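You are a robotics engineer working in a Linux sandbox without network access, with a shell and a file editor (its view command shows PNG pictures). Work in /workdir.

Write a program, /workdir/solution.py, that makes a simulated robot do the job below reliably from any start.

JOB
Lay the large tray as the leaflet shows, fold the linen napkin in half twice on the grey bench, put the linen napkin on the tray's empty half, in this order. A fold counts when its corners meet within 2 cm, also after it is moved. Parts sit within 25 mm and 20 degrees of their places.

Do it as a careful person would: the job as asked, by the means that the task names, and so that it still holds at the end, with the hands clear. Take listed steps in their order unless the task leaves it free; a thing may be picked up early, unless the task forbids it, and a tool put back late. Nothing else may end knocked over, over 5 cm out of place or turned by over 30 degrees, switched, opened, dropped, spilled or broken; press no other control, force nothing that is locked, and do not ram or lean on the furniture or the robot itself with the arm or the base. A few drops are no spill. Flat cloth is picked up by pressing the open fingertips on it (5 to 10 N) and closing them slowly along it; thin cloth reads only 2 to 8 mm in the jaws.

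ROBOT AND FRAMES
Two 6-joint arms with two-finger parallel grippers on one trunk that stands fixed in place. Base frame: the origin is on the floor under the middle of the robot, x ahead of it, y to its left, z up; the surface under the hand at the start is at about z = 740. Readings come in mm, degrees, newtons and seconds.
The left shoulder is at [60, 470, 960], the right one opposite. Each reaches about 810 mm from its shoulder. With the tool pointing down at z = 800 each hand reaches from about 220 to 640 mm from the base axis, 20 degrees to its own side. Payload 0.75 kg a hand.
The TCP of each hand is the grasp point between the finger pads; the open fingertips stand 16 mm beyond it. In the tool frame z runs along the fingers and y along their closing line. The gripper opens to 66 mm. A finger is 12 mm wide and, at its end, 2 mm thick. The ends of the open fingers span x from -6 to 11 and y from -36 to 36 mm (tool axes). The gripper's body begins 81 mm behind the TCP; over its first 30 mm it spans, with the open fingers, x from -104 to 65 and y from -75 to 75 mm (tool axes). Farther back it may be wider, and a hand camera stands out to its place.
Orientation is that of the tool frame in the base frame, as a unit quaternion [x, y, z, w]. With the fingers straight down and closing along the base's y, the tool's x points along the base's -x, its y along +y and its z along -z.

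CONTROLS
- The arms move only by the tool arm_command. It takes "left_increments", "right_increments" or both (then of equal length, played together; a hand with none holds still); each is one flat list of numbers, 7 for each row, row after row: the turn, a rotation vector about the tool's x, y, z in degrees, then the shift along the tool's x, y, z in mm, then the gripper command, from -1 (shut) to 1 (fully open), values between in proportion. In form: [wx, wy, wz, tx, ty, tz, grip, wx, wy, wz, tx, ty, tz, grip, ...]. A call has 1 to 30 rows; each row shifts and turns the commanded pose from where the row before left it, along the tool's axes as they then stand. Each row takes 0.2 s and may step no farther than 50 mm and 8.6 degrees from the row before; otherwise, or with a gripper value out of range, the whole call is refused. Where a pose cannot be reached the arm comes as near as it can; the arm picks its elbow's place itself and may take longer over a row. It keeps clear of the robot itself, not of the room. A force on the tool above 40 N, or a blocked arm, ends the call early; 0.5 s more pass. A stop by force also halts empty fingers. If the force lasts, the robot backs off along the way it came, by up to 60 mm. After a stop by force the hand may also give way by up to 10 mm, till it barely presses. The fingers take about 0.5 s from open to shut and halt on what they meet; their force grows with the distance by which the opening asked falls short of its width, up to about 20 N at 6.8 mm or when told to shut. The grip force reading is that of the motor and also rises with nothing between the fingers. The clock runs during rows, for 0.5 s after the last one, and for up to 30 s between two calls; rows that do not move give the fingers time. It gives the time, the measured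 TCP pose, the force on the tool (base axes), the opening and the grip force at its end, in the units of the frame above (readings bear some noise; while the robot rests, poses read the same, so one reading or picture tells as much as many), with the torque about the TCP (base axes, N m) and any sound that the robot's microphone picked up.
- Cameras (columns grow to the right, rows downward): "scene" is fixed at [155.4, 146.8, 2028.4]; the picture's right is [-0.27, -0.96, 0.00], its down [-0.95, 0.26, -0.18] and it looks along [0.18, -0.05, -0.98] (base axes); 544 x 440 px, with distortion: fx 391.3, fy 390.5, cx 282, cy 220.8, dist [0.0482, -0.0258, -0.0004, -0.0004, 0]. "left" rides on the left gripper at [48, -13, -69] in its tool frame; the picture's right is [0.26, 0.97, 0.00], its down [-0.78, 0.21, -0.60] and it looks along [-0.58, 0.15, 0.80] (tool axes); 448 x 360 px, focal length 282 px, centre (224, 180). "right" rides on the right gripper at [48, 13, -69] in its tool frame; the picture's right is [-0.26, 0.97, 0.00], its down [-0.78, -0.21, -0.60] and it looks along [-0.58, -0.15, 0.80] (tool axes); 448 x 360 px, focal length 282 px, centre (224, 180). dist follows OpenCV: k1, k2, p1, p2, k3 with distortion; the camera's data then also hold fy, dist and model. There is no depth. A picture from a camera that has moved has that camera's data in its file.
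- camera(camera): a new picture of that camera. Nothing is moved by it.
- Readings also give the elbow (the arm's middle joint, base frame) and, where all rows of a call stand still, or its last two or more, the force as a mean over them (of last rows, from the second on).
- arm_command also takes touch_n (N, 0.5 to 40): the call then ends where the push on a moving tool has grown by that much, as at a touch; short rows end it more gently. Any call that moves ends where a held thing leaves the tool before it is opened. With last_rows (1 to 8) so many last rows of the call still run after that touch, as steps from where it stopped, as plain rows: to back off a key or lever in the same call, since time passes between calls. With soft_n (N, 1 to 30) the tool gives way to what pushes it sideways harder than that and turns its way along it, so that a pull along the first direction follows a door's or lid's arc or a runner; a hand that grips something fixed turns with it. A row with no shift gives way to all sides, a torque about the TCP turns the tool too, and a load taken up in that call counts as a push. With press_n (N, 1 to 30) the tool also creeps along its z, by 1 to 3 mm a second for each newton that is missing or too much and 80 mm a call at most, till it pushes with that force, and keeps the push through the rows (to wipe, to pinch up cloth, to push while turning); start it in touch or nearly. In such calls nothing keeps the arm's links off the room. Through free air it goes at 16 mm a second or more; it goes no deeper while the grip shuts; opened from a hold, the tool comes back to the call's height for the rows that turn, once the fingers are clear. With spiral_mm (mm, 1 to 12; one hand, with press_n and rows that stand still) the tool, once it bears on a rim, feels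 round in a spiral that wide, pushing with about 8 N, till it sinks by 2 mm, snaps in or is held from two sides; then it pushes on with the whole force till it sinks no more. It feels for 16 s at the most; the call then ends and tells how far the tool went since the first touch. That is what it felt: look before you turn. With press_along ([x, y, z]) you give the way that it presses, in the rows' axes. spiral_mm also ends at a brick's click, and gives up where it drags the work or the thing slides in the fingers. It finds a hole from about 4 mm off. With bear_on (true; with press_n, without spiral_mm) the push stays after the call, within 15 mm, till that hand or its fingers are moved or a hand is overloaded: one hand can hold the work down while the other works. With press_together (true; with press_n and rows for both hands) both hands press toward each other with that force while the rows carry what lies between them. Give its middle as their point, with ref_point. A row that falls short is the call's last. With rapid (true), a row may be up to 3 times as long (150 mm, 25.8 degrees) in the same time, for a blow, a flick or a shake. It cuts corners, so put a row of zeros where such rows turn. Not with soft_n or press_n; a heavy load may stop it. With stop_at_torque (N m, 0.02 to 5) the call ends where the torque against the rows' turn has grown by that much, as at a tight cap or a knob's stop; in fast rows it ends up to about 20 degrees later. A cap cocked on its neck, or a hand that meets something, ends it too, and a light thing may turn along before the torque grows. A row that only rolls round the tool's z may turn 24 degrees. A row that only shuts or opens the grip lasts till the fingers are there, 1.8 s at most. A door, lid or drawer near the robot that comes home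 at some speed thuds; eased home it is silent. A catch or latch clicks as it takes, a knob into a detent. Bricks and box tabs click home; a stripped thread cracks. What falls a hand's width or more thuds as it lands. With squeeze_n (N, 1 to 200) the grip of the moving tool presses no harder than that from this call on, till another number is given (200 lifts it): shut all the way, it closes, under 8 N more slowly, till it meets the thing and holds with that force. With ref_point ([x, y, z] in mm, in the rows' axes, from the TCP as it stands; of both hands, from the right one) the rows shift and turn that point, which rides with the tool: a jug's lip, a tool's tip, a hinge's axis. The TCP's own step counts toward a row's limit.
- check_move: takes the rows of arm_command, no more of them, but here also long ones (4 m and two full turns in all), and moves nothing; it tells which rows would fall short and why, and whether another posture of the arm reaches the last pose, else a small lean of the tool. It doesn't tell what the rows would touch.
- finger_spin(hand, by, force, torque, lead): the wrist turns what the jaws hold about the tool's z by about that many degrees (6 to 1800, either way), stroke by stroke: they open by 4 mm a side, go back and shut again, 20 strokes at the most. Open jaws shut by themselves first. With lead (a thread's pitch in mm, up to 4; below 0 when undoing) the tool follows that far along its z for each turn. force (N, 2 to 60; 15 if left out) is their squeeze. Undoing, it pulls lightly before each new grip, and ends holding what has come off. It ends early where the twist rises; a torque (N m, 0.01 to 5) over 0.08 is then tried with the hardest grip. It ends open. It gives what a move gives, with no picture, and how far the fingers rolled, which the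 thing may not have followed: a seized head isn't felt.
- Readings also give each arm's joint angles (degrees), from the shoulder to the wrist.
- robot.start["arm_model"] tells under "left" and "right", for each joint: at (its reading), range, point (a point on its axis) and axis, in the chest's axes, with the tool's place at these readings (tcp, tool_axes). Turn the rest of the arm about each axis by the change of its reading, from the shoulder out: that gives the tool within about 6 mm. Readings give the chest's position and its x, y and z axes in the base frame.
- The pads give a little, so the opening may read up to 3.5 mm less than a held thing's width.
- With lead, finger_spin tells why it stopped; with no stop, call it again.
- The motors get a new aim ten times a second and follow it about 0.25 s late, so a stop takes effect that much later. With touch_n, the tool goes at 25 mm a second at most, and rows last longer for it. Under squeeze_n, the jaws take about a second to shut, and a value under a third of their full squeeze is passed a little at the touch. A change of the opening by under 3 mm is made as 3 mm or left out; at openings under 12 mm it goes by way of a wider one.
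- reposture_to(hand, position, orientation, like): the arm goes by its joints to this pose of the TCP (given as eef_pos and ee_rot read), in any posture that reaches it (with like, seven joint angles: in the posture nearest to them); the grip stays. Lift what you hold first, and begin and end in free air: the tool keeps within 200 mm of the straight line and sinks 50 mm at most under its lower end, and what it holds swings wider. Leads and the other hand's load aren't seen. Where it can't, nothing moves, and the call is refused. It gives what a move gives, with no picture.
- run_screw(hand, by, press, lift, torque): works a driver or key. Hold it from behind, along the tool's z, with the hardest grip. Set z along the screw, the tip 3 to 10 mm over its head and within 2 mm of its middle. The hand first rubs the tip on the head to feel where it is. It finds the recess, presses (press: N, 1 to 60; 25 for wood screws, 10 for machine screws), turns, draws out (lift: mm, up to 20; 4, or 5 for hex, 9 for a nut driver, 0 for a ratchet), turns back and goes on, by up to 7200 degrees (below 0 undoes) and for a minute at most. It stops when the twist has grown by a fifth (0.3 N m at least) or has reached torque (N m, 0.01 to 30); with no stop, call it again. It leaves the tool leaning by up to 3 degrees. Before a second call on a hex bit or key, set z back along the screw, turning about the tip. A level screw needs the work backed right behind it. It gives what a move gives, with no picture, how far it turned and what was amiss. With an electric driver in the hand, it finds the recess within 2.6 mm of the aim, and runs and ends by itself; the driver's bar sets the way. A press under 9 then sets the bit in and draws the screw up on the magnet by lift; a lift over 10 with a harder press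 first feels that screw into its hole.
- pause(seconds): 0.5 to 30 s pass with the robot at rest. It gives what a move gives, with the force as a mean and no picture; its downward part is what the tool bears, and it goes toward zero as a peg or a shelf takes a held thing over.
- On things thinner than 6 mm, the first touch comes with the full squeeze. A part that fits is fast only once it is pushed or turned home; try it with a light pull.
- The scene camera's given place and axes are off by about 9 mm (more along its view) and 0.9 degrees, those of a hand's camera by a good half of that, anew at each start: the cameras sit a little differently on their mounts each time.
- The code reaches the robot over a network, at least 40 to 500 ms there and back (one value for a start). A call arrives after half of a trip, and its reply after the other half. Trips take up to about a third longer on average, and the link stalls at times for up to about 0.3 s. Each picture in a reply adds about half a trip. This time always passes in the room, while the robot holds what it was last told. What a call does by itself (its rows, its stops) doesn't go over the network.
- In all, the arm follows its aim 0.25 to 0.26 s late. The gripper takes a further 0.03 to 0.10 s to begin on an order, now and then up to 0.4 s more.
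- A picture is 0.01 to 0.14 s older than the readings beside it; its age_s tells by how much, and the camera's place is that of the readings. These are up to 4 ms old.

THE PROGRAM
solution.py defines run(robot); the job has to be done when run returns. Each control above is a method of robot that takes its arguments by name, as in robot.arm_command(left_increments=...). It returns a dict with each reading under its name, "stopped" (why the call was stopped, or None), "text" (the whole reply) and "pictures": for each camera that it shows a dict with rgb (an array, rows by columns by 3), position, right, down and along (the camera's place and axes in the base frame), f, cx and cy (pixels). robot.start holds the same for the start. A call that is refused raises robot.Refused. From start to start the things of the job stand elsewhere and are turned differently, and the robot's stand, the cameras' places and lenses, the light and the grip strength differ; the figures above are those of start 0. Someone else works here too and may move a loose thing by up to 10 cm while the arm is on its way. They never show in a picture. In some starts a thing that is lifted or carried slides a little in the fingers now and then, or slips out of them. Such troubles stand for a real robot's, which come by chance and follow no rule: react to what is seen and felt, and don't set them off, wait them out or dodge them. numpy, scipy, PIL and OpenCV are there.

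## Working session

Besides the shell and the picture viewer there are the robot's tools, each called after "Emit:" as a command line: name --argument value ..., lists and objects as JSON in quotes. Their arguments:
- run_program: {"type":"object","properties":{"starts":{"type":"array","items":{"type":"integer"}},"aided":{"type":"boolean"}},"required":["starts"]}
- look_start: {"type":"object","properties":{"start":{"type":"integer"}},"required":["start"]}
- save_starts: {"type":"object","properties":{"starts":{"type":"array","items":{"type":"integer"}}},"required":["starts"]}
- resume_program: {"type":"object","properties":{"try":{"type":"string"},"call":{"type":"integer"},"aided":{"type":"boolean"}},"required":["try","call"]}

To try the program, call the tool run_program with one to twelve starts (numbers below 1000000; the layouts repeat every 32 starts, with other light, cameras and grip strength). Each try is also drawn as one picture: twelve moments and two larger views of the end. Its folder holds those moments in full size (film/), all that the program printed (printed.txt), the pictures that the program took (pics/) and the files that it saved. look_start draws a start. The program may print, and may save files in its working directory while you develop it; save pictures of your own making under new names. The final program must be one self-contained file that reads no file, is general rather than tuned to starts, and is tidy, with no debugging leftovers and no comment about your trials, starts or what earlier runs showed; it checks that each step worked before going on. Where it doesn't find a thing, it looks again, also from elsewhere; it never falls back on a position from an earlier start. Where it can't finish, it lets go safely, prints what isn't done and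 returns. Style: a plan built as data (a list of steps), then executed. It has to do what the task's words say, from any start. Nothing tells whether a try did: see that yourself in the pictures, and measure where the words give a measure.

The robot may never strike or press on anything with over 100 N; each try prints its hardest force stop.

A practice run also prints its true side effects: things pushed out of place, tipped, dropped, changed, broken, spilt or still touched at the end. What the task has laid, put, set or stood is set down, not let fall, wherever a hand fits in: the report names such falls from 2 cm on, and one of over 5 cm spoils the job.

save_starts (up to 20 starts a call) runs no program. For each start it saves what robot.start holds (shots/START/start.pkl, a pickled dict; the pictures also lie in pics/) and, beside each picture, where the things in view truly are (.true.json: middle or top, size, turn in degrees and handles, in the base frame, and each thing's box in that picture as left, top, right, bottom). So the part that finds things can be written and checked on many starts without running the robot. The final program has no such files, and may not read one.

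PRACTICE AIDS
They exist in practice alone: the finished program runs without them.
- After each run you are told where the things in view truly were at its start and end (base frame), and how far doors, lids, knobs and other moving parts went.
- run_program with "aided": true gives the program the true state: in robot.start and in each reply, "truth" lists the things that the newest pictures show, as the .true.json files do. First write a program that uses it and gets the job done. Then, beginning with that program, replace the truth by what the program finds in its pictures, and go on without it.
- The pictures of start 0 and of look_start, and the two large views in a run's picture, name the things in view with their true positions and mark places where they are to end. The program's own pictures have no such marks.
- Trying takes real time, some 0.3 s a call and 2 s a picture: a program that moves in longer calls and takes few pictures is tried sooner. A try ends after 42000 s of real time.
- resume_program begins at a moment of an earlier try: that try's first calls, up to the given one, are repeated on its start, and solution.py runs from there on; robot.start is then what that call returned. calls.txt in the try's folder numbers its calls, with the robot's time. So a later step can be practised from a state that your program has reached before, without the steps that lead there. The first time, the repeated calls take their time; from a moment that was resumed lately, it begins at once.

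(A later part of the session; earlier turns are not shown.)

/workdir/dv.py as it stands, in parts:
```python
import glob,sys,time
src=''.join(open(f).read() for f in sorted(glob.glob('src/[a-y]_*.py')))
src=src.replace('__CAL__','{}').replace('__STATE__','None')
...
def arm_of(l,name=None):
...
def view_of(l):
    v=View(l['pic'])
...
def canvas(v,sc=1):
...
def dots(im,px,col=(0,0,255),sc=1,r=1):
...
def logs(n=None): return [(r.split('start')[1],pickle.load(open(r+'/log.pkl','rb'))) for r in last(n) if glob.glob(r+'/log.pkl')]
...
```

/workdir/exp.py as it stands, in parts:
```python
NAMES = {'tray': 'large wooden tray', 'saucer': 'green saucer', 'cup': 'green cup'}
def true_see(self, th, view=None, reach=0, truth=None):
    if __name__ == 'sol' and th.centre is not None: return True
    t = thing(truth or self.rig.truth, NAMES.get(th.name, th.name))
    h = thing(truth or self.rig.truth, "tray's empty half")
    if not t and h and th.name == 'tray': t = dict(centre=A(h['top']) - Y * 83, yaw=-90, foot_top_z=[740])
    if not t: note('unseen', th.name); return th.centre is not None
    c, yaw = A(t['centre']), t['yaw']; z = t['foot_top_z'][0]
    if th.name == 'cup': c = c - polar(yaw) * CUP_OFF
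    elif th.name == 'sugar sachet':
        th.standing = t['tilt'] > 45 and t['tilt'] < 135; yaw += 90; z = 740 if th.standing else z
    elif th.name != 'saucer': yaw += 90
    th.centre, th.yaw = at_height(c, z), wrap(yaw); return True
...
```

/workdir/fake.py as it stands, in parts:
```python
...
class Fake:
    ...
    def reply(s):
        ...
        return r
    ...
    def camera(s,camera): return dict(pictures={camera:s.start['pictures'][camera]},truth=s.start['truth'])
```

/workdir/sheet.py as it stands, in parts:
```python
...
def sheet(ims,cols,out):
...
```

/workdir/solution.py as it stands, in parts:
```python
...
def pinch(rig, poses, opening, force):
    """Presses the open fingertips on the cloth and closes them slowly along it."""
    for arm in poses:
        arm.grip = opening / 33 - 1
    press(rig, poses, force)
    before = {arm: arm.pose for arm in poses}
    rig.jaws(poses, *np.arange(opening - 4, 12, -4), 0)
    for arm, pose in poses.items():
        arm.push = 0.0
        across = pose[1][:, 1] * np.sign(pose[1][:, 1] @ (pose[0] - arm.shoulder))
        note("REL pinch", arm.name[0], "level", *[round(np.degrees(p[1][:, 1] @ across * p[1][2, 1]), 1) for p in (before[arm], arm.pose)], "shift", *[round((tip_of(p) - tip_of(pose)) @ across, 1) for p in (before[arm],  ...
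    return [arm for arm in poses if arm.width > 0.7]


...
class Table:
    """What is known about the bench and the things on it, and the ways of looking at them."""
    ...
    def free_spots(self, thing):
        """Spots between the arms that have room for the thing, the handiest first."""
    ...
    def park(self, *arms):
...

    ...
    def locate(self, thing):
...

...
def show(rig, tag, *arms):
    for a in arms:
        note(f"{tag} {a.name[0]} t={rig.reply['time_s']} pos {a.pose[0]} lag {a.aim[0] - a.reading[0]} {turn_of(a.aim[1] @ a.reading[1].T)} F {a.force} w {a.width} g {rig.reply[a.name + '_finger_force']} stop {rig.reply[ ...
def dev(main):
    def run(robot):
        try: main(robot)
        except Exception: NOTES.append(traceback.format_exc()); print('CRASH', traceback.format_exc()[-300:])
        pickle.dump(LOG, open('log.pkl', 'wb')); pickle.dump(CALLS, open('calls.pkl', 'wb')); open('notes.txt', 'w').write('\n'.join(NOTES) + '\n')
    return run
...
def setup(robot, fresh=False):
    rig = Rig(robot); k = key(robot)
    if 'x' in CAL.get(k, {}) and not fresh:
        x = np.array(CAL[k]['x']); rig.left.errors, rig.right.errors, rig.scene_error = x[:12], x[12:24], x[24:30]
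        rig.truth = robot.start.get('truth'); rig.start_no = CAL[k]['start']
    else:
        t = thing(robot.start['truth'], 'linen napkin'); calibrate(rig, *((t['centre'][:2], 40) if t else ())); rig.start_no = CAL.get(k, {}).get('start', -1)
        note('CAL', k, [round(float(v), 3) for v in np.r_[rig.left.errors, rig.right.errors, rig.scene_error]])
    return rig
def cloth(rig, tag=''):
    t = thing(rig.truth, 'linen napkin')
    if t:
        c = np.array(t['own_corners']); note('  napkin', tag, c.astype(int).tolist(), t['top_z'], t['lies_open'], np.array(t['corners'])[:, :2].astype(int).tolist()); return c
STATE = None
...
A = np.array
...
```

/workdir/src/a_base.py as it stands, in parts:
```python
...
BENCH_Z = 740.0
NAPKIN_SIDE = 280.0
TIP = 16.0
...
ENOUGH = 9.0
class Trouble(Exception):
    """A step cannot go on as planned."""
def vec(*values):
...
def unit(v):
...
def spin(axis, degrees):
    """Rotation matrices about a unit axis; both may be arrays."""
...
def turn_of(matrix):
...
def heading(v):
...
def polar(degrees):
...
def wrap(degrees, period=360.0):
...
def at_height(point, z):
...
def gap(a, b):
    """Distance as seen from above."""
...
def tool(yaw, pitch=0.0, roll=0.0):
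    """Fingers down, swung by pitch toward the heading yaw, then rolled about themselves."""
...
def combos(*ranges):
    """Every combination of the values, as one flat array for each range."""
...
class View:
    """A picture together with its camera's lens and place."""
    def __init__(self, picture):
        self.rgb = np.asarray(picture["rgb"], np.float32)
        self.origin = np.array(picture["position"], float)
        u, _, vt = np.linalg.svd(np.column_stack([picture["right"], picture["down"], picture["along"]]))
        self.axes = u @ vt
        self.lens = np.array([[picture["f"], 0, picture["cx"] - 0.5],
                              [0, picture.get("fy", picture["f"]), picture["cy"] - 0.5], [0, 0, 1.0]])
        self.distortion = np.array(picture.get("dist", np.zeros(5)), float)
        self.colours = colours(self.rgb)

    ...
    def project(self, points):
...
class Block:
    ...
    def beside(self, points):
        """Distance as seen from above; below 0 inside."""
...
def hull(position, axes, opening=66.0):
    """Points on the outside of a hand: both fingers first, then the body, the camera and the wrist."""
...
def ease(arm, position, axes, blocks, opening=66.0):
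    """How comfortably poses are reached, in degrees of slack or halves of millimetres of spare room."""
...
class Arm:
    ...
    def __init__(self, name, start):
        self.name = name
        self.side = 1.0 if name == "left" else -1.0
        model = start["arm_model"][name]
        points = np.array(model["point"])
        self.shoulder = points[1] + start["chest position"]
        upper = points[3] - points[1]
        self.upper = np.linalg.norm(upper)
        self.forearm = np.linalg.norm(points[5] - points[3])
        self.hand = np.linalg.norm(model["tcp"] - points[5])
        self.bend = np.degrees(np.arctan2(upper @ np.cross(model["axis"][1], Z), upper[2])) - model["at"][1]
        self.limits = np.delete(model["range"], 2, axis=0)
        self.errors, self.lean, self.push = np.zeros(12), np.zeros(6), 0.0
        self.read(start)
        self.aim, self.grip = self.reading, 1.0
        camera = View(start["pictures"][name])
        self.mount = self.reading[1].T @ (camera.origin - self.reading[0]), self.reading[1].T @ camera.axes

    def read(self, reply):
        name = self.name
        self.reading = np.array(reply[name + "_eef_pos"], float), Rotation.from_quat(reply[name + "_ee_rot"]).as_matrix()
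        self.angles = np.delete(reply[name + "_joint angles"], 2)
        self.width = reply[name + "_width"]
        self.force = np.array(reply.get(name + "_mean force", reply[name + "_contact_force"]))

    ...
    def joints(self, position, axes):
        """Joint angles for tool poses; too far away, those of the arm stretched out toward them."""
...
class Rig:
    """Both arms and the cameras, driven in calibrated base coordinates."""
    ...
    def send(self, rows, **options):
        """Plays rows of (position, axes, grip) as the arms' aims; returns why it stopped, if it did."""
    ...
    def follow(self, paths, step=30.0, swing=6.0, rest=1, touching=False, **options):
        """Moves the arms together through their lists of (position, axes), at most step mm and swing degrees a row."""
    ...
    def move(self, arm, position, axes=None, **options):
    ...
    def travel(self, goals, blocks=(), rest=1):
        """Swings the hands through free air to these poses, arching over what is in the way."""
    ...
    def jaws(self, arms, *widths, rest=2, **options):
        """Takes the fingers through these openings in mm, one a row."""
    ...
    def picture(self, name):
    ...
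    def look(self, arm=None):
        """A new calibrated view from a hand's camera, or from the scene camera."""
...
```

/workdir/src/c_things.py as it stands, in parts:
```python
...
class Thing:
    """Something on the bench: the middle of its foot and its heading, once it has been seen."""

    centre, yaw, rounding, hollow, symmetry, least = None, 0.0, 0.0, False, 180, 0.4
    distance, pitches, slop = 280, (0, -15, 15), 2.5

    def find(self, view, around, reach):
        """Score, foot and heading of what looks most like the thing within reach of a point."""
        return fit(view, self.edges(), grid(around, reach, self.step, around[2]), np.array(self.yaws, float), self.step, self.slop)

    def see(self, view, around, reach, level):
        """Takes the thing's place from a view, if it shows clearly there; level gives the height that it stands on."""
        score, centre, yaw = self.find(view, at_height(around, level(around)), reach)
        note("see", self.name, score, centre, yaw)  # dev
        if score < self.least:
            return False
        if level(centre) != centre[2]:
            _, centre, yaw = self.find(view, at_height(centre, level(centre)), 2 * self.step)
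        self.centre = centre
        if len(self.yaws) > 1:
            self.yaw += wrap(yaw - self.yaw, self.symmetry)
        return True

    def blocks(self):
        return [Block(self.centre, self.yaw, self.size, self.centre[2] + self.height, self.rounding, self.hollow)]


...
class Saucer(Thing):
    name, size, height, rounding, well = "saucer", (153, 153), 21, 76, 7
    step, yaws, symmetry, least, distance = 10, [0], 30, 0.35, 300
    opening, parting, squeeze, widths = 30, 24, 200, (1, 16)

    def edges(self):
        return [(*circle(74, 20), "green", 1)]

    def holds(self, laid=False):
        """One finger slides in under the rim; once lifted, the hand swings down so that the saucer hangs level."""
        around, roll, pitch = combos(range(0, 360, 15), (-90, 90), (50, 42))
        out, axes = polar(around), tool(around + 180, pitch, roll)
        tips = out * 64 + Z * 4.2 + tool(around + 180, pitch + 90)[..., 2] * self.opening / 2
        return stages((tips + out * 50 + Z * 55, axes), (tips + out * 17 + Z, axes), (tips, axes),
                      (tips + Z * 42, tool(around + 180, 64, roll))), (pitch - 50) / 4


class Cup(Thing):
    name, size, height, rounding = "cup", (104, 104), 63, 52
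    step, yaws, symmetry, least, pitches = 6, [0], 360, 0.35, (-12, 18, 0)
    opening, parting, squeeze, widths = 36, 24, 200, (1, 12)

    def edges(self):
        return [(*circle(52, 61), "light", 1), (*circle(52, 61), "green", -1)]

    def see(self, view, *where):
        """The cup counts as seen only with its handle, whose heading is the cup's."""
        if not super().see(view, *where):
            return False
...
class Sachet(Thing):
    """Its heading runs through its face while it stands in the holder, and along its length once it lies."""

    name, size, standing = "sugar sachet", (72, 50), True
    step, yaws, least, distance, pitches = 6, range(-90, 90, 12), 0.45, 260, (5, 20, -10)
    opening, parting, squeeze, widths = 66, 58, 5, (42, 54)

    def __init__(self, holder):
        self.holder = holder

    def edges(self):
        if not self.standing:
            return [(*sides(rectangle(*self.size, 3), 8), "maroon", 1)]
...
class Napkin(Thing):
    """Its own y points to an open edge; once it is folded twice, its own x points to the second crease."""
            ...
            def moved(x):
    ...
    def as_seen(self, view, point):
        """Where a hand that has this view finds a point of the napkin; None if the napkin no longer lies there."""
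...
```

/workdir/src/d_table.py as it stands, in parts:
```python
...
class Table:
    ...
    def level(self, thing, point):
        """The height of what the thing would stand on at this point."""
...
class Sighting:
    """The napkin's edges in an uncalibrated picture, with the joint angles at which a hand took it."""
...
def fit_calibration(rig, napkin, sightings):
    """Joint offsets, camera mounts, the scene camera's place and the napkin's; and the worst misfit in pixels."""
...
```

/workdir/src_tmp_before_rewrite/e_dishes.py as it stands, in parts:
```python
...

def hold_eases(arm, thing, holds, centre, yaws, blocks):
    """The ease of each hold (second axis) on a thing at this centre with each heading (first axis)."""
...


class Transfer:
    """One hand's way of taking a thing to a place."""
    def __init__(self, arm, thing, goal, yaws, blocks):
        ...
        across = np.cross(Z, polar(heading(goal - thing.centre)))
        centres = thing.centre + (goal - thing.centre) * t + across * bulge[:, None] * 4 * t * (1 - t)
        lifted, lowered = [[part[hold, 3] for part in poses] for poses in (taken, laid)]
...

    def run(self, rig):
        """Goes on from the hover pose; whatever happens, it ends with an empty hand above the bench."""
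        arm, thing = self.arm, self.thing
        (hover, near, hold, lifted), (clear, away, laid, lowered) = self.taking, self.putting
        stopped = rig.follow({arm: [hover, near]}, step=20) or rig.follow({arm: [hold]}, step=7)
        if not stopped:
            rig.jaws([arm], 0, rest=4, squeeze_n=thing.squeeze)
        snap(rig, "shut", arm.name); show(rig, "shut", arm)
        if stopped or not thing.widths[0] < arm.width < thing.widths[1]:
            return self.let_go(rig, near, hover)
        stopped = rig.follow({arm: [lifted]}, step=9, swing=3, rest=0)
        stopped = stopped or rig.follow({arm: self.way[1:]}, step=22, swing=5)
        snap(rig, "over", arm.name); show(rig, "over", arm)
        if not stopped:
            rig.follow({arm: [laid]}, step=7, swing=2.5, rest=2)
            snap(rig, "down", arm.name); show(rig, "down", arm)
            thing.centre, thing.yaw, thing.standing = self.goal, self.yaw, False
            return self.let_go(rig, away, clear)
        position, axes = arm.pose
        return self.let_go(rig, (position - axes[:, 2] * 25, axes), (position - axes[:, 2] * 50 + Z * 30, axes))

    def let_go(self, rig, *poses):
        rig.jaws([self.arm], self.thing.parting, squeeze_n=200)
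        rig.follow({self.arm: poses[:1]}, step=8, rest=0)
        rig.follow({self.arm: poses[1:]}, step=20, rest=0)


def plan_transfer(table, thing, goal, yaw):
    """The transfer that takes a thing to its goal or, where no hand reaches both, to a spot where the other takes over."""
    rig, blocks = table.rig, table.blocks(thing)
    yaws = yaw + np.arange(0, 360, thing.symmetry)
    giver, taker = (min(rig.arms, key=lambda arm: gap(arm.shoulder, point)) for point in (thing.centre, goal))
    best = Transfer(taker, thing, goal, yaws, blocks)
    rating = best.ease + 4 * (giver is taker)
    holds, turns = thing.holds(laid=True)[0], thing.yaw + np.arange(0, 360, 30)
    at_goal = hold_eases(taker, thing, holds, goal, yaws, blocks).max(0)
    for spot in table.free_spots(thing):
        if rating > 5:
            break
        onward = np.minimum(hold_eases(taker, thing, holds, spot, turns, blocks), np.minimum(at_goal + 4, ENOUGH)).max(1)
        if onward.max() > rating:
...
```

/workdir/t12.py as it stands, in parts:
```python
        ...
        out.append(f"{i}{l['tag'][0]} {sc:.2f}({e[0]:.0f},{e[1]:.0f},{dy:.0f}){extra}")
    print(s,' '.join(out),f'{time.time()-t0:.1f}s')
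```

```bash
cd /workdir && python3 - <<'E'
s=open('src_tmp_before_rewrite/e_dishes.py').read()
head=s[s.index('def hold_eases'):s.index('    def run(self, rig):')]
head=head.replace("centres = thing.centre + (goal - thing.centre) * t + across","centres = thing.centre + (goal - X * thing.dock - thing.centre) * t + across")
tail='''    def run(self, rig):
        """Goes on from the hover pose; whatever happens, it ends with an empty hand above the bench."""
        arm, thing = self.arm, self.thing
        (hover, near, hold, lifted), (clear, away, laid, _) = self.taking, self.putting
        stopped = rig.follow({arm: [hover, near]}, step=20) or rig.follow({arm: [hold]}, step=7)
        if not stopped:
            rig.jaws([arm], 0, rest=4, squeeze_n=thing.squeeze)
        snap(rig, "shut", arm.name); show(rig, "shut", arm)  # dev
        if stopped or not thing.widths[0] < arm.width < thing.widths[1]:
            return self.let_go(rig, near, hover)
        thing.standing = False
        stopped = rig.follow({arm: [lifted]}, step=9, swing=3, rest=0) or rig.follow({arm: self.way[1:]}, step=22, swing=5)
        snap(rig, "over", arm.name); show(rig, "over", arm)  # dev
        if stopped:
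            position, axes = arm.pose
            thing.centre = at_height(position, BENCH_Z)
            if arm.width > thing.widths[0] and arm.grip_force > 2:
                lower(rig, arm, (at_height(position, hold[0][2]), axes))
            return self.let_go(rig, (arm.pose[0] - axes[:, 2] * 25, axes), (position - axes[:, 2] * 50 + Z * 30, axes))
        lower(rig, arm, laid)
        snap(rig, "down", arm.name); show(rig, "down", arm)  # dev
        thing.centre, thing.yaw = self.goal, self.yaw
        return self.let_go(rig, away, clear)

    def let_go(self, rig, *poses):
        rig.jaws([self.arm], self.thing.parting, squeeze_n=200)
        rig.follow({self.arm: poses[:1]}, step=8, rest=0)
        rig.follow({self.arm: poses[1:]}, step=20, rest=0)


def plan_transfer(table, thing, goal, yaw, direct):
    """The transfer that takes a thing to its goal or, where no hand reaches both, to a spot where the other takes over."""
    rig, blocks = table.rig, table.blocks(thing)
    yaws = yaw + np.arange(0, 360, thing.symmetry)
    giver, taker = (min(rig.arms, key=lambda arm: gap(arm.shoulder, point)) for point in (thing.centre, goal))
    best = Transfer(taker, thing, goal, yaws, blocks)
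    rating = best.ease + 4.5 * (direct or giver is taker)
    holds, turns = thing.holds(laid=True)[0], thing.yaw + np.arange(0, 360, 30)
    at_goal = hold_eases(taker, thing, holds, goal, yaws, blocks).max(0)
    for spot in table.free_spots(thing):
        if rating > 5:
            break
        onward = np.minimum(hold_eases(taker, thing, holds, spot, turns, blocks), np.minimum(at_goal + 3, ENOUGH)).max(1)
        if onward.max() > rating:
            first = Transfer(giver, thing, spot, turns[onward > onward.max() - 1], blocks)
            if min(first.ease, onward.max()) > rating:
                best, rating = first, min(first.ease, onward.max())
    if best.ease < 0:
        raise Trouble(f"no hand can take the {thing.name} from where it is")
    return best


def still_there(thing, view):
    score, centre, _ = thing.find(view, thing.centre, 115)
    note("hover", thing.name, score, centre - thing.centre if score else None)  # dev
    return score > 0.08 and gap(centre, thing.centre) < 9


def bring(table, thing, goal, yaw):
    """Sets a thing at its place, and corrects it till it is seen to sit there."""
    rig, doubted, direct = table.rig, None, thing is table.sachet
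    for attempt in range(10):
        table.locate(thing)
        off, askew = gap(thing.centre, goal), abs(wrap(thing.yaw - yaw, thing.symmetry)) * (len(thing.yaws) > 1 or thing is table.cup)
        note("bring", thing.name, thing.centre, thing.yaw, "goal", goal, "off", off, askew)  # dev
        leeway = max(0, attempt - 3)
        if off < thing.tolerance + leeway and askew < 11 + leeway:
            return
        transfer = plan_transfer(table, thing, goal, yaw, direct)
        note("plan", thing.name, transfer.arm.name, transfer.goal, transfer.yaw, "ease", transfer.ease, "tool", transfer.taking[2][1][:, 2].round(2).tolist(), transfer.putting[2][1][:, 2].round(2).tolist())  # dev
        table.send(transfer.arm, transfer.taking[0], thing.opening)
        TAG[0] = "hover " + thing.name  # dev
        if still_there(thing, rig.look(transfer.arm)) or doubted is not None and gap(doubted, thing.centre) < 4:
            transfer.run(rig)
            doubted, direct = None, direct or transfer.goal is not goal
        else:
            doubted = thing.centre
    raise Trouble(f"the {thing.name} does not sit at its place")
'''
low='''def lower(rig, arm, pose):
    """Takes a held thing down to the pose, or as far as it goes; a single stop may be just the joints' friction."""
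    stalls = 0
    while stalls < 2:
        before = arm.pose[0]
        if not rig.follow({arm: [pose]}, step=6, swing=2.5, rest=2, touch_n=8):
            break
        stalls = stalls + 1 if np.linalg.norm(arm.pose[0] - pose[0]) > np.linalg.norm(before - pose[0]) - 3 else 0
        note("touch", arm.pose[0] - pose[0], arm.force, stalls, rig.reply["stopped"])  # dev


'''
open('src/e_dishes.py','w').write('\n\n'+low+head+tail)
s=open('src/c_things.py').read()
s=s.replace("    distance, pitches, slop = 280, (0, -15, 15), 2.5\n","    distance, pitches, slop, dock = 280, (0, -15, 15), 2.5, 0\n")
s=s.replace("opening, parting, squeeze, widths = 30, 24, 200, (1, 16)","opening, parting, squeeze, widths, tolerance = 30, 24, 200, (1, 16), 11")
s=s.replace("opening, parting, squeeze, widths = 36, 24, 200, (1, 12)","opening, parting, squeeze, widths, tolerance = 36, 24, 200, (1, 12), 9")
s=s.replace("opening, parting, squeeze, widths = 66, 58, 5, (42, 54)","opening, parting, squeeze, widths, tolerance, dock = 66, 58, 5, (42, 54), 13, 35")
open('src/c_things.py','w').write(s)
s=open('src/a_base.py').read()
s=s.replace('''        self.width = reply[name + "_width"]
''','''        self.width, self.grip_force = reply[name + "_width"], reply[name + "_finger_force"]
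''')
open('src/a_base.py','w').write(s)
E
cat > src/f_cloth.py <<'E'


def tip_pose(point, axes):
    """The tool pose that puts the fingertips' lowest corners on cloth lying at the point."""
    corner = np.clip(axes[..., 2, :1] * -60, -6, 6)
    return point - axes[..., 0] * corner - axes[..., 2] * (TIP + 1.5), axes


def tip_of(pose):
    return pose[0] - tip_pose(np.zeros(3), pose[1])[0]


def leaning(direction, degrees):
    """The turn that moves a hand's body toward the direction."""
    return spin(np.cross(Z, direction), degrees)


def press(rig, poses, force):
    """Sets the fingertips down at the poses and presses them on, tilted just as the poses say."""
    for height, step in ((30, 20), (12, 8), (5, 5)):
        rig.follow({arm: [(p + Z * height, axes)] for arm, (p, axes) in poses.items()}, step=step)
    note("above", *[(tip_of(arm.pose) - tip_of(pose)) for arm, pose in poses.items()])  # dev
    for push in (1.0, force):
        for arm in poses:
            arm.push = push
        rig.follow({arm: [pose] for arm, pose in poses.items()}, step=3, touching=True)
    for _ in range(3):
        tilts = {arm: np.degrees(axes[2, 1] - arm.pose[1][2, 1]) for arm, (_, axes) in poses.items()}
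        note("tilts", np.array(list(tilts.values())).round(2).tolist())  # dev
        if max(map(abs, tilts.values())) < 0.25:
            break
        rows = {}
        for arm, tilt in tilts.items():
            position, axes = arm.aim
            turned = leaning(unit(at_height(axes[:, 1], 0)), -tilt - 0.1 * np.sign(tilt) if abs(tilt) > 0.15 else 0) @ axes
            rows[arm] = [(position + (axes - turned)[:, 2] * TIP, turned, arm.grip)] * 2
        rig.send(rows)


def pinch(rig, poses, opening, force):
    """Presses the open fingertips on the cloth and closes them slowly along it; tells whether all hands hold it."""
    for arm in poses:
        arm.grip = opening / 33 - 1
    press(rig, poses, force)
    before = {arm: arm.pose for arm in poses}  # dev
    rig.jaws(poses, *np.arange(opening - 4, 12, -4), 0)
    note_pinch(rig, poses, before)  # dev
    for arm in poses:
        arm.push = 0.0
    return all(arm.width > 0.7 for arm in poses)


def give_up_pinch(rig, poses):
    rig.follow({arm: [(p + Z * 5, axes)] for arm, (p, axes) in poses.items()}, step=5)
    rig.jaws(poses, 16)
    rig.follow({arm: [(p + Z * 80 + Y * arm.side * 30, axes)] for arm, (p, axes) in poses.items()}, step=12)


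def hover(table, poses, sure):
    """Takes the hands over their poses on the napkin and corrects these by what each one sees; None if it has moved."""
    rig, napkin, apart = table.rig, table.napkin, 100 - gap(*[p for p, _ in poses.values()]) / 2 if len(poses) > 1 else 0
    table.park(*[arm for arm in rig.arms if arm not in poses])
    for arm in sorted(poses, key=lambda arm: gap(arm.pose[0], napkin.centre)):
        position, axes = poses[arm]
        arm.grip = 1.0
        rig.travel({arm: (position + Z * 130 + Y * arm.side * max(apart, 0), axes)}, table.blocks(), rest=3)
    corrected = {}
    for arm, (position, axes) in poses.items():
        TAG[0] = "hover napkin"  # dev
        tip = tip_of((position, axes))
        seen = napkin.as_seen(rig.look(arm), tip)
        if seen is None and not sure:
            return None
        corrected[arm] = position if seen is None else position + seen - tip, axes
    return corrected


class Fold:
    """A fold that both hands make: they pinch up its line near both ends, let the halves hang and lay them down."""

    def __init__(self, half, inset, opening, glide, low, taut, lays):
        self.half, self.inset, self.opening, self.glide, self.low, self.taut = half, inset, opening, glide, low, taut
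        self.lays = np.transpose(combos(*lays))
        self.ridge = opening / 2
        self.drop = NAPKIN_SIDE / 2 - self.ridge - 5
        self.run = self.drop - 30 + glide
        pitches = np.arange(-8.0, 49, 4)
        self.pitches = pitches[hull(*tip_pose(np.zeros(3), tool(0, pitches)))[..., 0].max(-1) < half - 6]

    def pose(self, arm, middle, angle, pitch, lean=0.0, half=None):
        """A hand's pose at its end of the line, which runs from the right hand toward angle."""
        axes = spin(polar(angle), lean) @ tool(angle + 90 + 90 * arm.side, pitch)
        return tip_pose(middle + polar(angle) * (half or self.half) * arm.side, axes)

    def eases(self, arm, middles, angles, leans, blocks):
        """The ease of each line (first axis) with each pitch (second) and lean (third)."""
        pose = self.pose(arm, middles[:, None, None], angles[:, None, None], self.pitches[:, None], leans)
        return ease(arm, *pose, blocks, self.opening / 2)

    def prospect(self, rig, middles, angles, blocks):
        """How easily both hands would pinch napkins with these middles and headings."""
        return np.min([self.eases(arm, middles, angles + 90, vec(0), blocks).max((1, 2)) for arm in rig.arms], axis=0)

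    def plan(self, table, following):
        """Sets the line, chooses where to lay the fold down with an eye on the following step, and each hand's tilts."""
        rig, corners, blocks = table.rig, table.napkin.corners, table.blocks()
        self.angle = heading(corners[0] - corners[1] + corners[3] - corners[2]) + 90
        self.middle = at_height(corners[:2].mean(0), BENCH_Z) - polar(self.angle) * (self.inset + self.half)
        ends, angles = at_height(self.lays, BENCH_Z), self.lays[:, 2]
        area = np.stack([ends + polar(angles - 90) * forward + polar(angles) * side * (self.half + 16)
                         for forward in np.linspace(15 - self.run, self.ridge + 10, 4) for side in np.linspace(-1, 1, 7)], 1)
        free = np.min([area[..., 0] - table.front + 8] + [block.beside(area) for block in blocks], axis=(0, 2)) > 8
        if not free.any():
            raise Trouble("there is no room to lay the napkin down")
        ends, angles, aheads = ends[free], angles[free], polar(angles[free] - 90)
        tops = ends - aheads * self.run + Z * (self.drop + 12)
        leans = np.arange(-30.0, 31, 10)
        worst = np.minimum(following.prospect(rig, ends - aheads * (NAPKIN_SIDE / 4 - self.ridge), angles, blocks), ENOUGH)
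        score, choices, index = 0, {}, np.arange(len(ends))
        for arm in rig.arms:
            high = self.eases(arm, tops, angles, leans, blocks) + 4
            low = np.minimum(*(self.eases(arm, ends + aheads * k + Z * 5, angles, leans, blocks) for k in (0, self.ridge + 10))) + 4
            first = self.eases(arm, self.middle[None], vec(self.angle), vec(0), blocks)
            each = np.minimum(np.minimum(first, high.max(-1, keepdims=True)), np.minimum(low, ENOUGH))
            liking = np.minimum(leans, 21) / 20 - np.abs(self.pitches[:, None] - 14) / 30
            pitch, lean = np.unravel_index((each + liking).reshape(len(ends), -1).argmax(1), liking.shape)
            start = (np.minimum(high[index, pitch], ENOUGH) + leans / 10).argmax(1)
            choices[arm] = np.c_[self.pitches[pitch], leans[start], leans[lean]]
            worst, score = np.minimum(worst, each[index, pitch, lean]), score + liking[pitch, lean] + leans[start] / 15
        best = np.argmax(worst + score)
        note("plan fold", self.middle, self.angle, "to", ends[best], angles[best], *[choices[arm][best] for arm in rig.arms], "ease", worst[best])  # dev
        if worst[best] < 0:
            raise Trouble("the hands cannot fold the napkin from where it lies")
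        self.top, self.end, self.end_angle, self.ahead = tops[best], ends[best], angles[best], aheads[best]
        self.hands = {arm: choices[arm][best] for arm in rig.arms}
        return {arm: self.pose(arm, self.middle, self.angle, hand[0]) for arm, hand in self.hands.items()}

    def run_through(self, rig, napkin):
        """With the line pinched, lifts it till the halves hang, trails them down on the bench and lets go."""
        tips = [tip_of(arm.pose) for arm in rig.arms]
        middle, half = at_height(np.mean(tips, axis=0), BENCH_Z), gap(*tips) / 2 + self.taut
        angle, up = self.angle + wrap(heading(tips[0] - tips[1]) - self.angle), at_height(middle, self.top[2])
        top, end, ahead, last = self.top, self.end, self.ahead, self.end_angle

        def go(keys, half=half, **options):
            """The stage of a key (middle, angle, stage) runs from 0 at the pinch over 1 at the top to 2 at the end."""
            return rig.follow({arm: [self.pose(arm, middle, angle, pitch, np.interp(stage, (0, 1, 2), (0, high, low)), half)
                                     for middle, angle, stage in keys] for arm, (pitch, high, low) in self.hands.items()}, **options)
        go([(middle + Z * 25, angle, 0)], step=10)
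        note("REL up", *[a.width for a in rig.arms], rig.reply["stopped"])  # dev
        if min(arm.width for arm in rig.arms) < 0.7:
            go([(middle + Z * 5, angle, 0)], step=10)
            rig.jaws(rig.arms, 16)
            go([(middle + Z * 80, angle, 0)], half + 30, step=12)
            return False
        go([(up + (top - up) * t, angle + (last - angle) * t, t) for t in np.linspace(0, 1, 7)], step=18, swing=5, rest=3)
        snap(rig, "hang", "right"); note("REL hang", *[a.width for a in rig.arms], rig.reply["stopped"])  # dev
        go([(top + ahead * self.glide - Z * 32, last, 1.3), (top + ahead * (self.glide + 35) - Z * 66, last, 1.6),
            (end - ahead * 8 + Z * (self.low + 5), last, 2), (end + Z * self.low, last, 2)], step=14)
        note("REL laid", *[a.width for a in rig.arms], rig.reply["stopped"]); snap(rig, "laid", "right"); cloth(rig, "laid")  # dev
        rig.jaws(rig.arms, 14)
        go([(end + ahead * (self.ridge + 10) + Z * z, last, 2) for z in (self.low, 40)], step=10, rest=0)
        go([(end + ahead * (self.ridge + 10) + Z * 100, last, 1.5)], max(half, 100), step=20, rest=0)
        napkin.folds += 1
        napkin.centre, napkin.yaw = end - ahead * (NAPKIN_SIDE / 4 - self.ridge), last - 90 * (napkin.folds - 1)
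        return True


class Drag:
    """One hand draws the folded napkin along by its closed corner, so that the layers stay together."""

    OPENING, DEPTH, ASIDE = 44, 34, 22

    @staticmethod
    def poses(points, yaws, sides, pitches, leans):
        return tip_pose(points, leaning(polar(yaws), leans) @ tool(yaws + sides, pitches))

    def prospect(self, rig, middles, angles, blocks):
        """How easily a hand would take napkins with these middles whose crease runs along these headings."""
        grips = middles + polar(angles - 90) * 55 - polar(angles) * 40
        sides, pitches = combos((-90, 90), range(-8, 41, 8))
        return np.max([ease(arm, *self.poses(grips[:, None], angles[:, None] - 90, sides, pitches, 4), blocks, 30).max(1)
                       for arm in rig.arms], axis=0)

    def track(self, napkin, grip, goal, arrival):
        """Points for the fingertips that leave the napkin's middle at the goal, and its heading at each of them."""
        lead, first = gap(grip, napkin.centre), heading(grip - napkin.centre)
        t = np.linspace(0, 1, 49)[:, None]
        end, span = goal + polar(arrival) * lead, gap(goal, napkin.centre)
        for _ in range(3):
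            marks = grip, grip + polar(first) * span * 0.15, end - polar(arrival) * span * 0.6, end
            points = sum(mark * share for mark, share in zip(marks, ((1 - t) ** 3, 3 * t * (1 - t) ** 2, 3 * t * t * (1 - t), t ** 3)))
            middles = [napkin.centre]
            for point in points[1:]:
                middles.append(point + polar(heading(middles[-1] - point)) * lead)
            end = end + at_height(goal - middles[-1], 0)
        turns = np.unwrap(heading(points - middles), period=360) - first
        left = np.cumsum(gap(points[1:], points[:-1])[::-1])[::-1]
        points[:, 2] = np.minimum(grip[2] + (left[0] - np.r_[left, 0]) * 0.8, goal[2] + np.minimum(6 + np.r_[left, 0] * 0.6, 32))
        return points[::4], napkin.yaw + turns[::4]

    def plan(self, table, goal):
        napkin, corners, blocks = table.napkin, table.napkin.corners, table.blocks()
        grip = at_height(corners[3] + unit(corners[0] - corners[3]) * self.ASIDE, table.level(napkin, napkin.centre) + 2)
        grip -= polar(napkin.yaw) * (self.DEPTH - self.OPENING / 2)
        sides, first, last, lean = combos((-90, 90), range(-32, 41, 8), range(-32, 41, 8), (10, 20, 30))
        options = []
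        for arrival in VARIANT["arrivals"]:
            points, yaws = self.track(napkin, grip, goal, arrival)
            t = np.linspace(0, 1, len(points))[:, None]
            pitches, leans = first + (last - first) * t, np.interp(t, (0, 0.2), (4, 10)) + (lean - 10) * t
            poses = self.poses(points[:, None], yaws[:, None], sides, pitches, leans)
            for arm in table.rig.arms:
                smooth = np.abs(np.diff(arm.joints(*poses), axis=0)).max((0, 2)) < 90
                eases = np.where(smooth, ease(arm, *poses, blocks, 30).min(0), -99)
                merits = np.minimum(eases, 6) - np.abs(pitches - 8).mean(0) / 30 + lean / 15
                best = merits.argmax()
                options.append((merits[best], eases[best], arm, list(zip(poses[0][:, best], poses[1][:, best])), yaws[-1]))
                note("option", arrival, arm.name, eases[best], sides[best], first[best], last[best], lean[best], yaws[-1])  # dev
        _, easiest, self.arm, self.path, self.yaw = max(options, key=lambda option: option[0])
        if easiest < 0:
            raise Trouble("no hand can draw the napkin onto the tray")
        self.goal = goal
        return {self.arm: self.path[0]}

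    def run_through(self, rig, napkin):
        arm, (position, axes) = self.arm, self.path[-1]
        stopped = rig.follow({arm: self.path[1:]}, step=16)
        note("REL drawn", arm.width, stopped); snap(rig, "drawn", arm.name); cloth(rig, "drawn")  # dev
        held = arm.width > 0.7 and not stopped
        position, axes = (position, axes) if held else arm.pose
        rig.jaws([arm], 14)
        rig.follow({arm: [(position + polar(self.yaw) * 24 + Z * z, axes) for z in (2, 80)]}, step=10)
        if held:
            napkin.centre, napkin.yaw = self.goal, self.yaw
        return held
E
cat > src/g_plan.py <<'E'


def take_napkin(table, action, aim, opening, force):
    """Pinches the napkin where the action's plan says, looking again and trying again where that is needed."""
    napkin, doubted = table.napkin, None
    for _ in range(6):
        poses = hover(table, action.plan(table, aim), doubted is not None and gap(doubted, napkin.centre) < 4)
        doubted = None if poses else napkin.centre
        if poses:
            held = pinch(table.rig, poses, opening, force)
            snap(table.rig, "pinch", *[arm.name for arm in poses]); cloth(table.rig, "pinch")  # dev
            if not held:
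                give_up_pinch(table.rig, poses)
            elif action.run_through(table.rig, napkin):
                return table.locate(napkin)
            opening = max(opening, 56)
        table.locate(napkin)
    raise Trouble("the napkin cannot be picked up")


def fold(table, action, following):
    table.locate(table.napkin)
    take_napkin(table, action, following, action.opening, 11)


def put_napkin(table, action, right, back):
    table.locate(table.tray)
    table.locate(table.napkin)
    goal = table.tray.spot(right, back)
    take_napkin(table, action, goal, action.OPENING, 5)
    note("RESULT carry", table.napkin.centre - goal, table.napkin.yaw)  # dev
    if gap(table.napkin.centre, goal) > 25:
        raise Trouble("the napkin lies off the middle of the tray's empty half")


def set_on_tray(table, name, right, back, turned):
    bring(table, getattr(table, name), table.tray.spot(right, back), table.tray.yaw + turned)


def set_on_saucer(table, turned):
    bring(table, table.cup, table.saucer.centre + Z * 4, table.tray.yaw + turned)


def make_plan():
    first = Fold(half=124, inset=16, opening=40, glide=60, low=7, taut=1,
                 lays=(range(360, 461, 20), range(-40, 201, 20), (5, 15, 25, 35)))
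    second = Fold(half=48, inset=13, opening=VARIANT["w2"], glide=100, low=13, taut=2,
                  lays=(range(380, 501, 15), range(-60, 161, 20), (75, 90, 105)))
    drag = Drag()
    return [
        ("calibrate the arms and the cameras", calibrate),
        ("find the things on the bench", survey),
        ("set the saucer on the tray", set_on_tray, "saucer", 88, 33, 0),
        ("set the cup on the saucer", set_on_saucer, 180),
        ("lay the sugar sachet in front of the saucer", set_on_tray, "sachet", 84, -81, 90),
        ("fold the napkin in half", fold, first, second),
        ("fold the napkin in half again", fold, second, drag),
        ("put the napkin on the tray's empty half", put_napkin, drag, -83, 0),
    ]


def let_go_safely(table):
    """Sets down whatever a hand still holds and takes both hands clear."""
    rig = table.rig
    for arm in rig.arms:
        arm.push = 0.0
        position, axes = arm.pose
        if arm.grip < -0.9 and arm.width > 0.7:
            lower(rig, arm, (at_height(position, BENCH_Z + 25), axes))
            rig.jaws([arm], arm.width + 12, squeeze_n=200)
        if position[2] < BENCH_Z + 120:
            rig.move(arm, at_height(arm.pose[0], BENCH_Z + 140), step=15)
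    table.park(*rig.arms)


@dev  # dev
def run(robot):
    table = Table(Rig(robot))
    begin(table)  # dev
    plan = make_plan()
    for index, (name, step, *details) in enumerate(plan):
        try:
            step(table, *details)
            done(table, name)  # dev
        except (Trouble, robot.Refused) as reason:
            print(f"Could not {name}: {reason}.")
            print("Not done:", "; ".join(entry[0] for entry in plan[index:]) + ".")
            note("TROUBLE", name, reason)  # dev
            break
    let_go_safely(table)
    snap(table.rig, "final", "scene")  # dev
E
cat > src/y_dev.py <<'E'


import pickle, traceback
np.set_printoptions(precision=1, suppress=True, linewidth=220)
LOG = []; NOTES = []; TAG = ['']; VARIANT = dict(w2=54, arrivals=(-45, -135)); A = np.array
def note(*a):
    NOTES.append(' '.join(str(round(x, 2)) if isinstance(x, float) else str(x) for x in a))
def thing(truth, name):
    return next((t for t in truth or [] if t['name'] == name), None)
def _picture(self, name):
    r = self.robot.camera(camera=name); pic = r['pictures'][name]; self.truth = r.get('truth')
    LOG.append(dict(tag=TAG[0], cam=name, pic=pic, truth=self.truth, t=r.get('time_s'), scene_error=self.scene_error.copy(), arms={a.name: copy.deepcopy(a.__dict__) for a in self.arms}))
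    note('pic', len(LOG) - 1, name, TAG[0], r.get('time_s'))
    return View(pic)
Rig.picture = _picture
def snap(rig, tag, *cams):
    TAG[0] = tag
    for c in cams: rig.picture(c)
    TAG[0] = ''
def show(rig, tag, *arms):
    for a in arms:
        note(f"{tag} {a.name[0]} t={rig.reply['time_s']} pos {a.pose[0]} lag {a.aim[0] - a.reading[0]} {turn_of(a.aim[1] @ a.reading[1].T)} F {a.force} w {a.width} g {rig.reply[a.name + '_finger_force']} stop {rig.reply['stopped']}")
def dev(main):
    def run(robot):
        try: main(robot)
        except Exception: NOTES.append(traceback.format_exc()); print('CRASH', traceback.format_exc()[-300:])
        pickle.dump(LOG, open('log.pkl', 'wb')); pickle.dump(CALLS, open('calls.pkl', 'wb')); open('notes.txt', 'w').write('\n'.join(NOTES) + '\n')
    return run
def cloth(rig, tag=''):
    t = thing(rig.truth, 'linen napkin')
    if t:
        c = np.array(t['own_corners']); note('  napkin', tag, c.astype(int).tolist(), t['top_z'], t['lies_open'], np.array(t['corners'])[:, :2].astype(int).tolist()); return c
NAMES = {'tray': 'large wooden tray', 'saucer': 'green saucer', 'cup': 'green cup', 'napkin': 'linen napkin'}
def true_place(truth, name):
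    t = thing(truth, NAMES.get(name, name))
    if not t: return None
    c, yaw = A(t['centre']), t.get('yaw', 0.); standing = name == 'sugar sachet' and 80 < t['tilt'] < 100
    if name == 'cup': c = c - polar(yaw) * 16.5
    elif name not in ('saucer', 'napkin'): yaw += 90
    return at_height(c, 740 if standing or name == 'napkin' else t['foot_top_z'][0]), yaw, standing
def report(table, th):
    p = true_place(table.rig.truth, th.name)
    if p: note('ERR', th.name, th.centre - p[0], round(wrap(th.yaw - p[1], th.symmetry)) if th.name not in ('saucer', 'napkin') else '')
    if th.name == 'napkin': cloth(table.rig, 'seen')
def note_pinch(rig, poses, before):
    for arm, pose in poses.items():
        across = pose[1][:, 1] * np.sign(pose[1][:, 1] @ (pose[0] - arm.shoulder))
        note("REL pinch", arm.name[0], "level", *[round(np.degrees(p[1][:, 1] @ across * p[1][2, 1]), 1) for p in (before[arm], arm.pose)], "shift", *[round((tip_of(p) - tip_of(pose)) @ across, 1) for p in (before[arm], arm.pose)], "z", round(tip_of(before[arm])[2] - 740, 1), "F", round(arm.force[2]), "w", arm.width, rig.reply["stopped"])
def begin(table):
    k = int(abs(table.rig.robot.start['pictures']['scene']['position'][0] * 10)); vary(k); note('VARIANT', VARIANT)
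def vary(k): pass
def done(table, name):
    extra = ''
    if 'napkin' in name and 'calib' not in name:
        t = thing(table.rig.truth, 'linen napkin')
        if t:
            c = A(t['own_corners']); d = np.linalg.norm(c[:, None] - c, axis=2)
            extra = np.sort(d, 1)[:, 1].round().tolist() if table.napkin.folds == 1 else round(d.max())
    note('RESULT', name, table.rig.reply['time_s'], extra)
CALLS = []
_send = Rig.send
def _logged(self, rows, **options):
    before = {a.name: a.aim for a in self.arms}; out = _send(self, rows, **options)
    CALLS.append(dict(tag=TAG[0], options=options, reply={k: v for k, v in self.reply.items() if k not in ('pictures', 'text', 'truth')}, arms={a.name: copy.deepcopy(a.__dict__) for a in self.arms}, moved=[a.name for a in rows]))
    if out and 'touch_n' not in options: note('STOP', self.reply['time_s'], out, [(a.name, a.pose[0].round().tolist(), a.force.round().tolist()) for a in rows])
    return out
Rig.send = _logged
E
mv src/y_dev.py src/f_zdev.py
cat > mk.sh <<'E'
#!/bin/bash
# mk.sh [exp.py]  -> solution.py with logging;  mk.sh final -> tidy file
cd /workdir
if [ "$1" = final ]; then cat $(ls src/*.py | grep -v zdev) | grep -v '# dev$' > solution.py
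else cat src/*.py ${1:-/dev/null} > solution.py; fi
python3 -c "import ast;ast.parse(open('solution.py').read())"
E
sed -i "s#src/\[a-y\]_\*.py#src/*.py#" dv.py; ./mk.sh; wc solution.py; python3 -m pyflakes solution.py 2>&1 | head
```

```text
 1410  9061 72460 solution.py
python3.13: No module named pyflakes
```

```bash
cd /workdir
cat > t18.py <<'E'
# offline calibration from logged calibration pictures
from dv import *
for s,L in logs(sys.argv[1]):
    ls=[l for l in L[:10] if l['tag'] in ('','calibrate')]
    if len(ls)<9: continue
    class R: pass
    rig=R(); rig.left,rig.right=arm_of(ls[0],'left'),arm_of(ls[0],'right'); rig.arms=rig.left,rig.right
    nap=Napkin(); t0=time.time(); del NOTES[:]
    assert nap.see(View(ls[0]['pic']),Table.MIDDLE,Table.REACH,lambda p:740.) or nap.centre is not None
    S=[]
    for l in ls:
        arm=getattr(rig,l['cam'],None)
        if arm: arm.angles=arm_of(l).angles
        rig.picture=lambda n:View(l['pic']); S.append(Sighting(rig,arm,nap,110))
    x,m=fit_calibration(rig,nap,[q for q in S if q.clear])
    print(s,f'{time.time()-t0:.1f}s',[n.split()[1]+n.split()[-1][0] for n in NOTES if n.startswith('sigh')],np.array(thing(ls[0]['truth'],'linen napkin')['centre'])-nap.centre-vec(*x[30:32],0))
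    for n in NOTES[-2:]: print('   ',n.replace('np.float64','').replace('(','').replace(')','').replace('  ',' '))
E
python3 t18.py 028
```

```text
2 4.9s ['0.9982988T', '0.69082546T', '0.7777951T', '0.7217304T', '0.48818424T', '0.28753027F', '0.51719075T', '0.43267092F', '0.45491812T'] [ 0.5 -0.3  0. ]
    napkin only [ 0.9 -0.1 0.2 -1.6 -0.2 3.4 1.3 1.4 2.4 0.3 0.1 -0.1 -0.  0.2 0.1 -0.6 1.1 -0.5 -2.2 4.4 2.7 -0.  0.2 -0. -0.8 2.7 7.2 1. -0.3 0.  8.1 24.8 -0.4] [0.24, 0.2, 0.21, 0.18, 0.27, 0.18, 0.3]
    with fingers [ 0.6 -0.2 0.3 -1.6 -0.3 2.2 -0.2 2.3 1.8 0.4 0.3 -0.9 -0.1 0.2 0.1 -0.6 0.9 -1.2 -4.6 6.4 2.9 0.1 0.4 0.9 -0.  2.8 6.3 1.1 -0.3 -0.1 10.7 26. -0.5] [0.24, 0.19, 0.22, 0.18, 0.27, 0.24, 0.32, 0.43, 0.42] [35, 34]
4 3.9s ['0.9804128T', '0.48497725T', '0.50740594T', '0.42392886F', '0.3145328F', '0.37088224F', '0.7469209T', '0.4428519F', '0.588048T'] [-3.4 -4.8  0. ]
    napkin only [ 0.2 0.1 0. -2.8 1.1 -1. -6.1 8.2 9.4 0.1 0. -0.  0.4 -0. -0.1 0.5 -1.3 -3.9 2.2 1.8 -0.6 0.1 0. -0. -2.7 1.2 15.6 0.2 0.1 0.8 -5. 12.5 0.8] [0.15, 0.19, 0.18, 0.15, 0.26]
    with fingers [ 0.4 0.3 0.1 -3.3 0.7 0.2 -8.2 6.  8.8 -0.  0.3 -0.1 0.2 -0. -0.1 0.5 -1.4 -5.2 1.8 -0.3 -0.9 0.1 0.2 0.2 -1.  0. 15.3 0.1 -0.1 1.5 -3.1 11.8 1.6] [0.14, 0.19, 0.21, 0.16, 0.26, 0.32, 0.47] [36, 35]
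6 5.4s ['0.9966795T', '0.57654876T', '0.6821678T', '0.7374248T', '0.57796776T', '0.5486021T', '0.5566811T', '0.7107323T', '0.6859986T'] [-3.6 -0.8  0. ]
    napkin only [ -0.5 -0.2 -0.2  0.7  0.4 -1.6  3.9 -3.  -4.2 -0.  0.7  0.  0.1 -0.1 -0.1  0.5 -1.  3.5 -1.3 -0.4  0.7  0.2  0.5  0.  -1.  -2.2  1.7 -0.7  0.2  0.6 -8.8 -13.  0.7] [0.18, 0.24, 0.24, 0.18, 0.3, 0.25, 0.25, 0.21, 0.29]
    with fingers [ -0.5 -0.2 -0.1  0.7  0.3 -2.3  3.  -3.3 -4.2 -0.  0.8 -0.5  0.1 -0.3  0.1  0.6 -1.1  3.2 -1.9  1.1  1.7  0.3  0.5  0.4 -1.1 -2.1  1.6 -0.6  0.2  0.5 -8.4 -13.2  0.5] [0.17, 0.28, 0.21, 0.19, 0.32, 0.26, 0.24, 0.24, 0.27, 0.58, 0.46] [35, 36]
7 3.6s ['0.99201393T', '0.32538497F', '0.4106681F', '0.490983T', '0.7010326T', '0.45498475T', '0.339197F', '0.47289112T', '0.39372417F'] [6.2 4.5 0. ]
    napkin only [-0.5 0.  0.  2.1 1.2 0.4 1.  1.1 -1.4 0.7 0.3 -0.  0.9 0.1 0.1 -4.4 1.3 -0.7 2.7 1.1 -0.2 -0.6 0.2 -0. -2.8 -0.5 5.1 0.1 0.2 -0.1 -4.8 0.7 -0.2] [0.16, 0.14, 0.21, 0.26, 0.22]
    with fingers [-0.5 -0.2 -0.1 2.1 1.2 -0.1 -1.8 0.4 1.1 0.7 0.6 -0.6 1.3 1. -0.3 -4.5 1.4 0.3 2.5 -3.1 -6. -0.5 0.3 -0.8 -2.1 -1.4 5.3 -0.1 0.1 0. -3.2 -1.7 -0.1] [0.16, 0.14, 0.23, 0.36, 0.29, 0.44, 1.66] [36, 24]
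8 4.7s ['0.5259802T', '0.49500927T', '0.4783235T', '0.5773404T', '0.39376858F', '0.45949897T', '0.46650496T', '0.3969338F', '0.67105293T'] [-1.7  2.2  0. ]
    napkin only [ -0.7 -0.2 -0.  2.7 -0.4  2.9  1.1 -0.1 -1.3 -0.3  0.3 -0.  -1.4  0.  0.3  1.5  0.7 -0.7 -0.2 -5.6  4.7 -0.2  0.1  0.  3.8  0.5 -30.5  0.2  0.  0.5 -4.4 10.8  0.4] [0.26, 0.2, 0.23, 0.23, 0.24, 0.21, 0.34]
    with fingers [ -0.8 -0.3  0.  2.7 -0.3  1.9  1.2 -1.2 -0.4 -0.4  0.3 -0.7 -1.4 -0.5  0.7  1.6  0.5 -0.9 -3.6 -2.6  5.9  0.1  0.6  0.4  4.3  1. -30.7  0.2  0.  0.3 -3.6 12.1  0.2] [0.26, 0.29, 0.24, 0.24, 0.32, 0.35, 0.3, 0.48, 0.45] [35, 36]
15 4.0s ['0.620431T', '0.2051603F', '0.4479636F', '0.40429413F', '0.7431744T', '0.443404F', '0.4588257T', '0.42950678F', '0.67857116T'] [ 0.8 -2.   0. ]
    napkin only [ -0.  0.2  0.1  0.9  0.8  1.9 -1.3  2.9  3.6  0.1  0.  -0.  0.3 -0.  -0.1 -0.3 -0.7 -0.7  0.7 -2.9 -1.2 -0.4 -0.4  0.  -3.3 -2.4  0.5 -0.2  0.3  1.3 -39.  -1.8  0.9] [0.2, 0.25, 0.18, 0.22]
    with fingers [ -0.8 -0.2 -0.1  0.8  1.2  1.  -8.  0.3  8.1  0.2 -0.  0.  0.5 -0.1 -0.1 -0.3 -0.6 -1.1  0.5 -1.6 -1.  -0.4 -0.4  0.7 -3.8 -2.1  0.4 -0.2  0.4  1.3 -40.6 -0.8  0.8] [0.2, 0.25, 0.2, 0.22, 0.21, 0.43] [22, 36]
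```

```bash
cd /workdir && cat > t19.py <<'E'
# napkin measurement on run 027 pictures
from dv import *
ims=[]
for s,L in logs('027'):
    out=[]
    for l in L:
        if l['tag'] not in ('end1','end2','end3') or l['cam']!='right': continue
        t=thing(l['truth'],'linen napkin'); v=view_of(l); nap=Napkin(); nap.folds=1+(l['tag']!='end1'); z=740.+8*(l['tag']=='end3'); nap.distance=280
        del NOTES[:]; ok=nap.see(v,A(t['centre'])+vec(20,-20,0),130,lambda p:z); out.append(f"{l['tag']} {ok} {NOTES[0].split()[2]} {NOTES[-1][NOTES[-1].rfind('['):]}")
        if s in sys.argv[1:]:
            im=canvas(v); 
            if hasattr(nap,'corners'):
                dots(im,v.project(nap.rim)); cv2.polylines(im,[np.int32(v.project(nap.corners))],True,(0,255,0),1)
            ims.append(im[::-1,::-1])
    print(s,' | '.join(out))
sheet(ims,4,'tmp/a.png')
E
python3 t19.py 0 1 33 65
```

```text
0 end1 True 0.6510056 [15 12 18 20] | end2 False 0.60681385 [ 4  9 20 20] | end3 False 0.5331559 [ 5 18 20 19]
1 end1 True 0.6099884 [18 13 19 20] | end2 True 0.529144 [20 11 20 20] | end3 True 0.710211 [20 20 10 20]
11 end1 True 0.73658633 [16 11 18 20] | end2 True 0.4803896 [20 18 17 17] | end3 True 0.5436313 [18  7  8 20]
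32 
33 end1 True 0.68354875 [18 11 19 20] | end2 False 0.4945023 [19  6 20 20] | end3 True 0.52608556 [ 7 20 11 17]
43 end1 True 0.6713945 [17 13 19 20] | end2 True 0.72282773 [20 19 19 20] | end3 True 0.64972055 [19 19 12 20]
64 end1 True 0.58991367 [16 12 15 19] | end2 False 0.414091 [337.5  75.2 740. ] 75.62 | end3 False 0.4689882 [19  4 11 20]
65 end1 True 0.5488788 [19  9 18 19] | end2 True 0.5124498 [20 19 16 20] | end3 True 0.6106064 [19 17  8 20]
96 end1 True 0.70856935 [16  8 17 20] | end2 True 0.6140362 [20 17 18 16] | end3 True 0.67445964 [17 16  7 20]
97 end1 True 0.6889259 [19  9 19 20] | end2 True 0.66151863 [17 18 17 18] | end3 True 0.6941069 [18 18  8 20]
128 end1 True 0.6971695 [16 11 18 20] | end2 True 0.51407427 [20 18 19 15] | end3 True 0.47108713 [16 19 14 19]
129 end1 True 0.70510197 [19  8 18 20] | end2 False 0.7026927 [20 20 20  0] | end3 False 0.0 e
```

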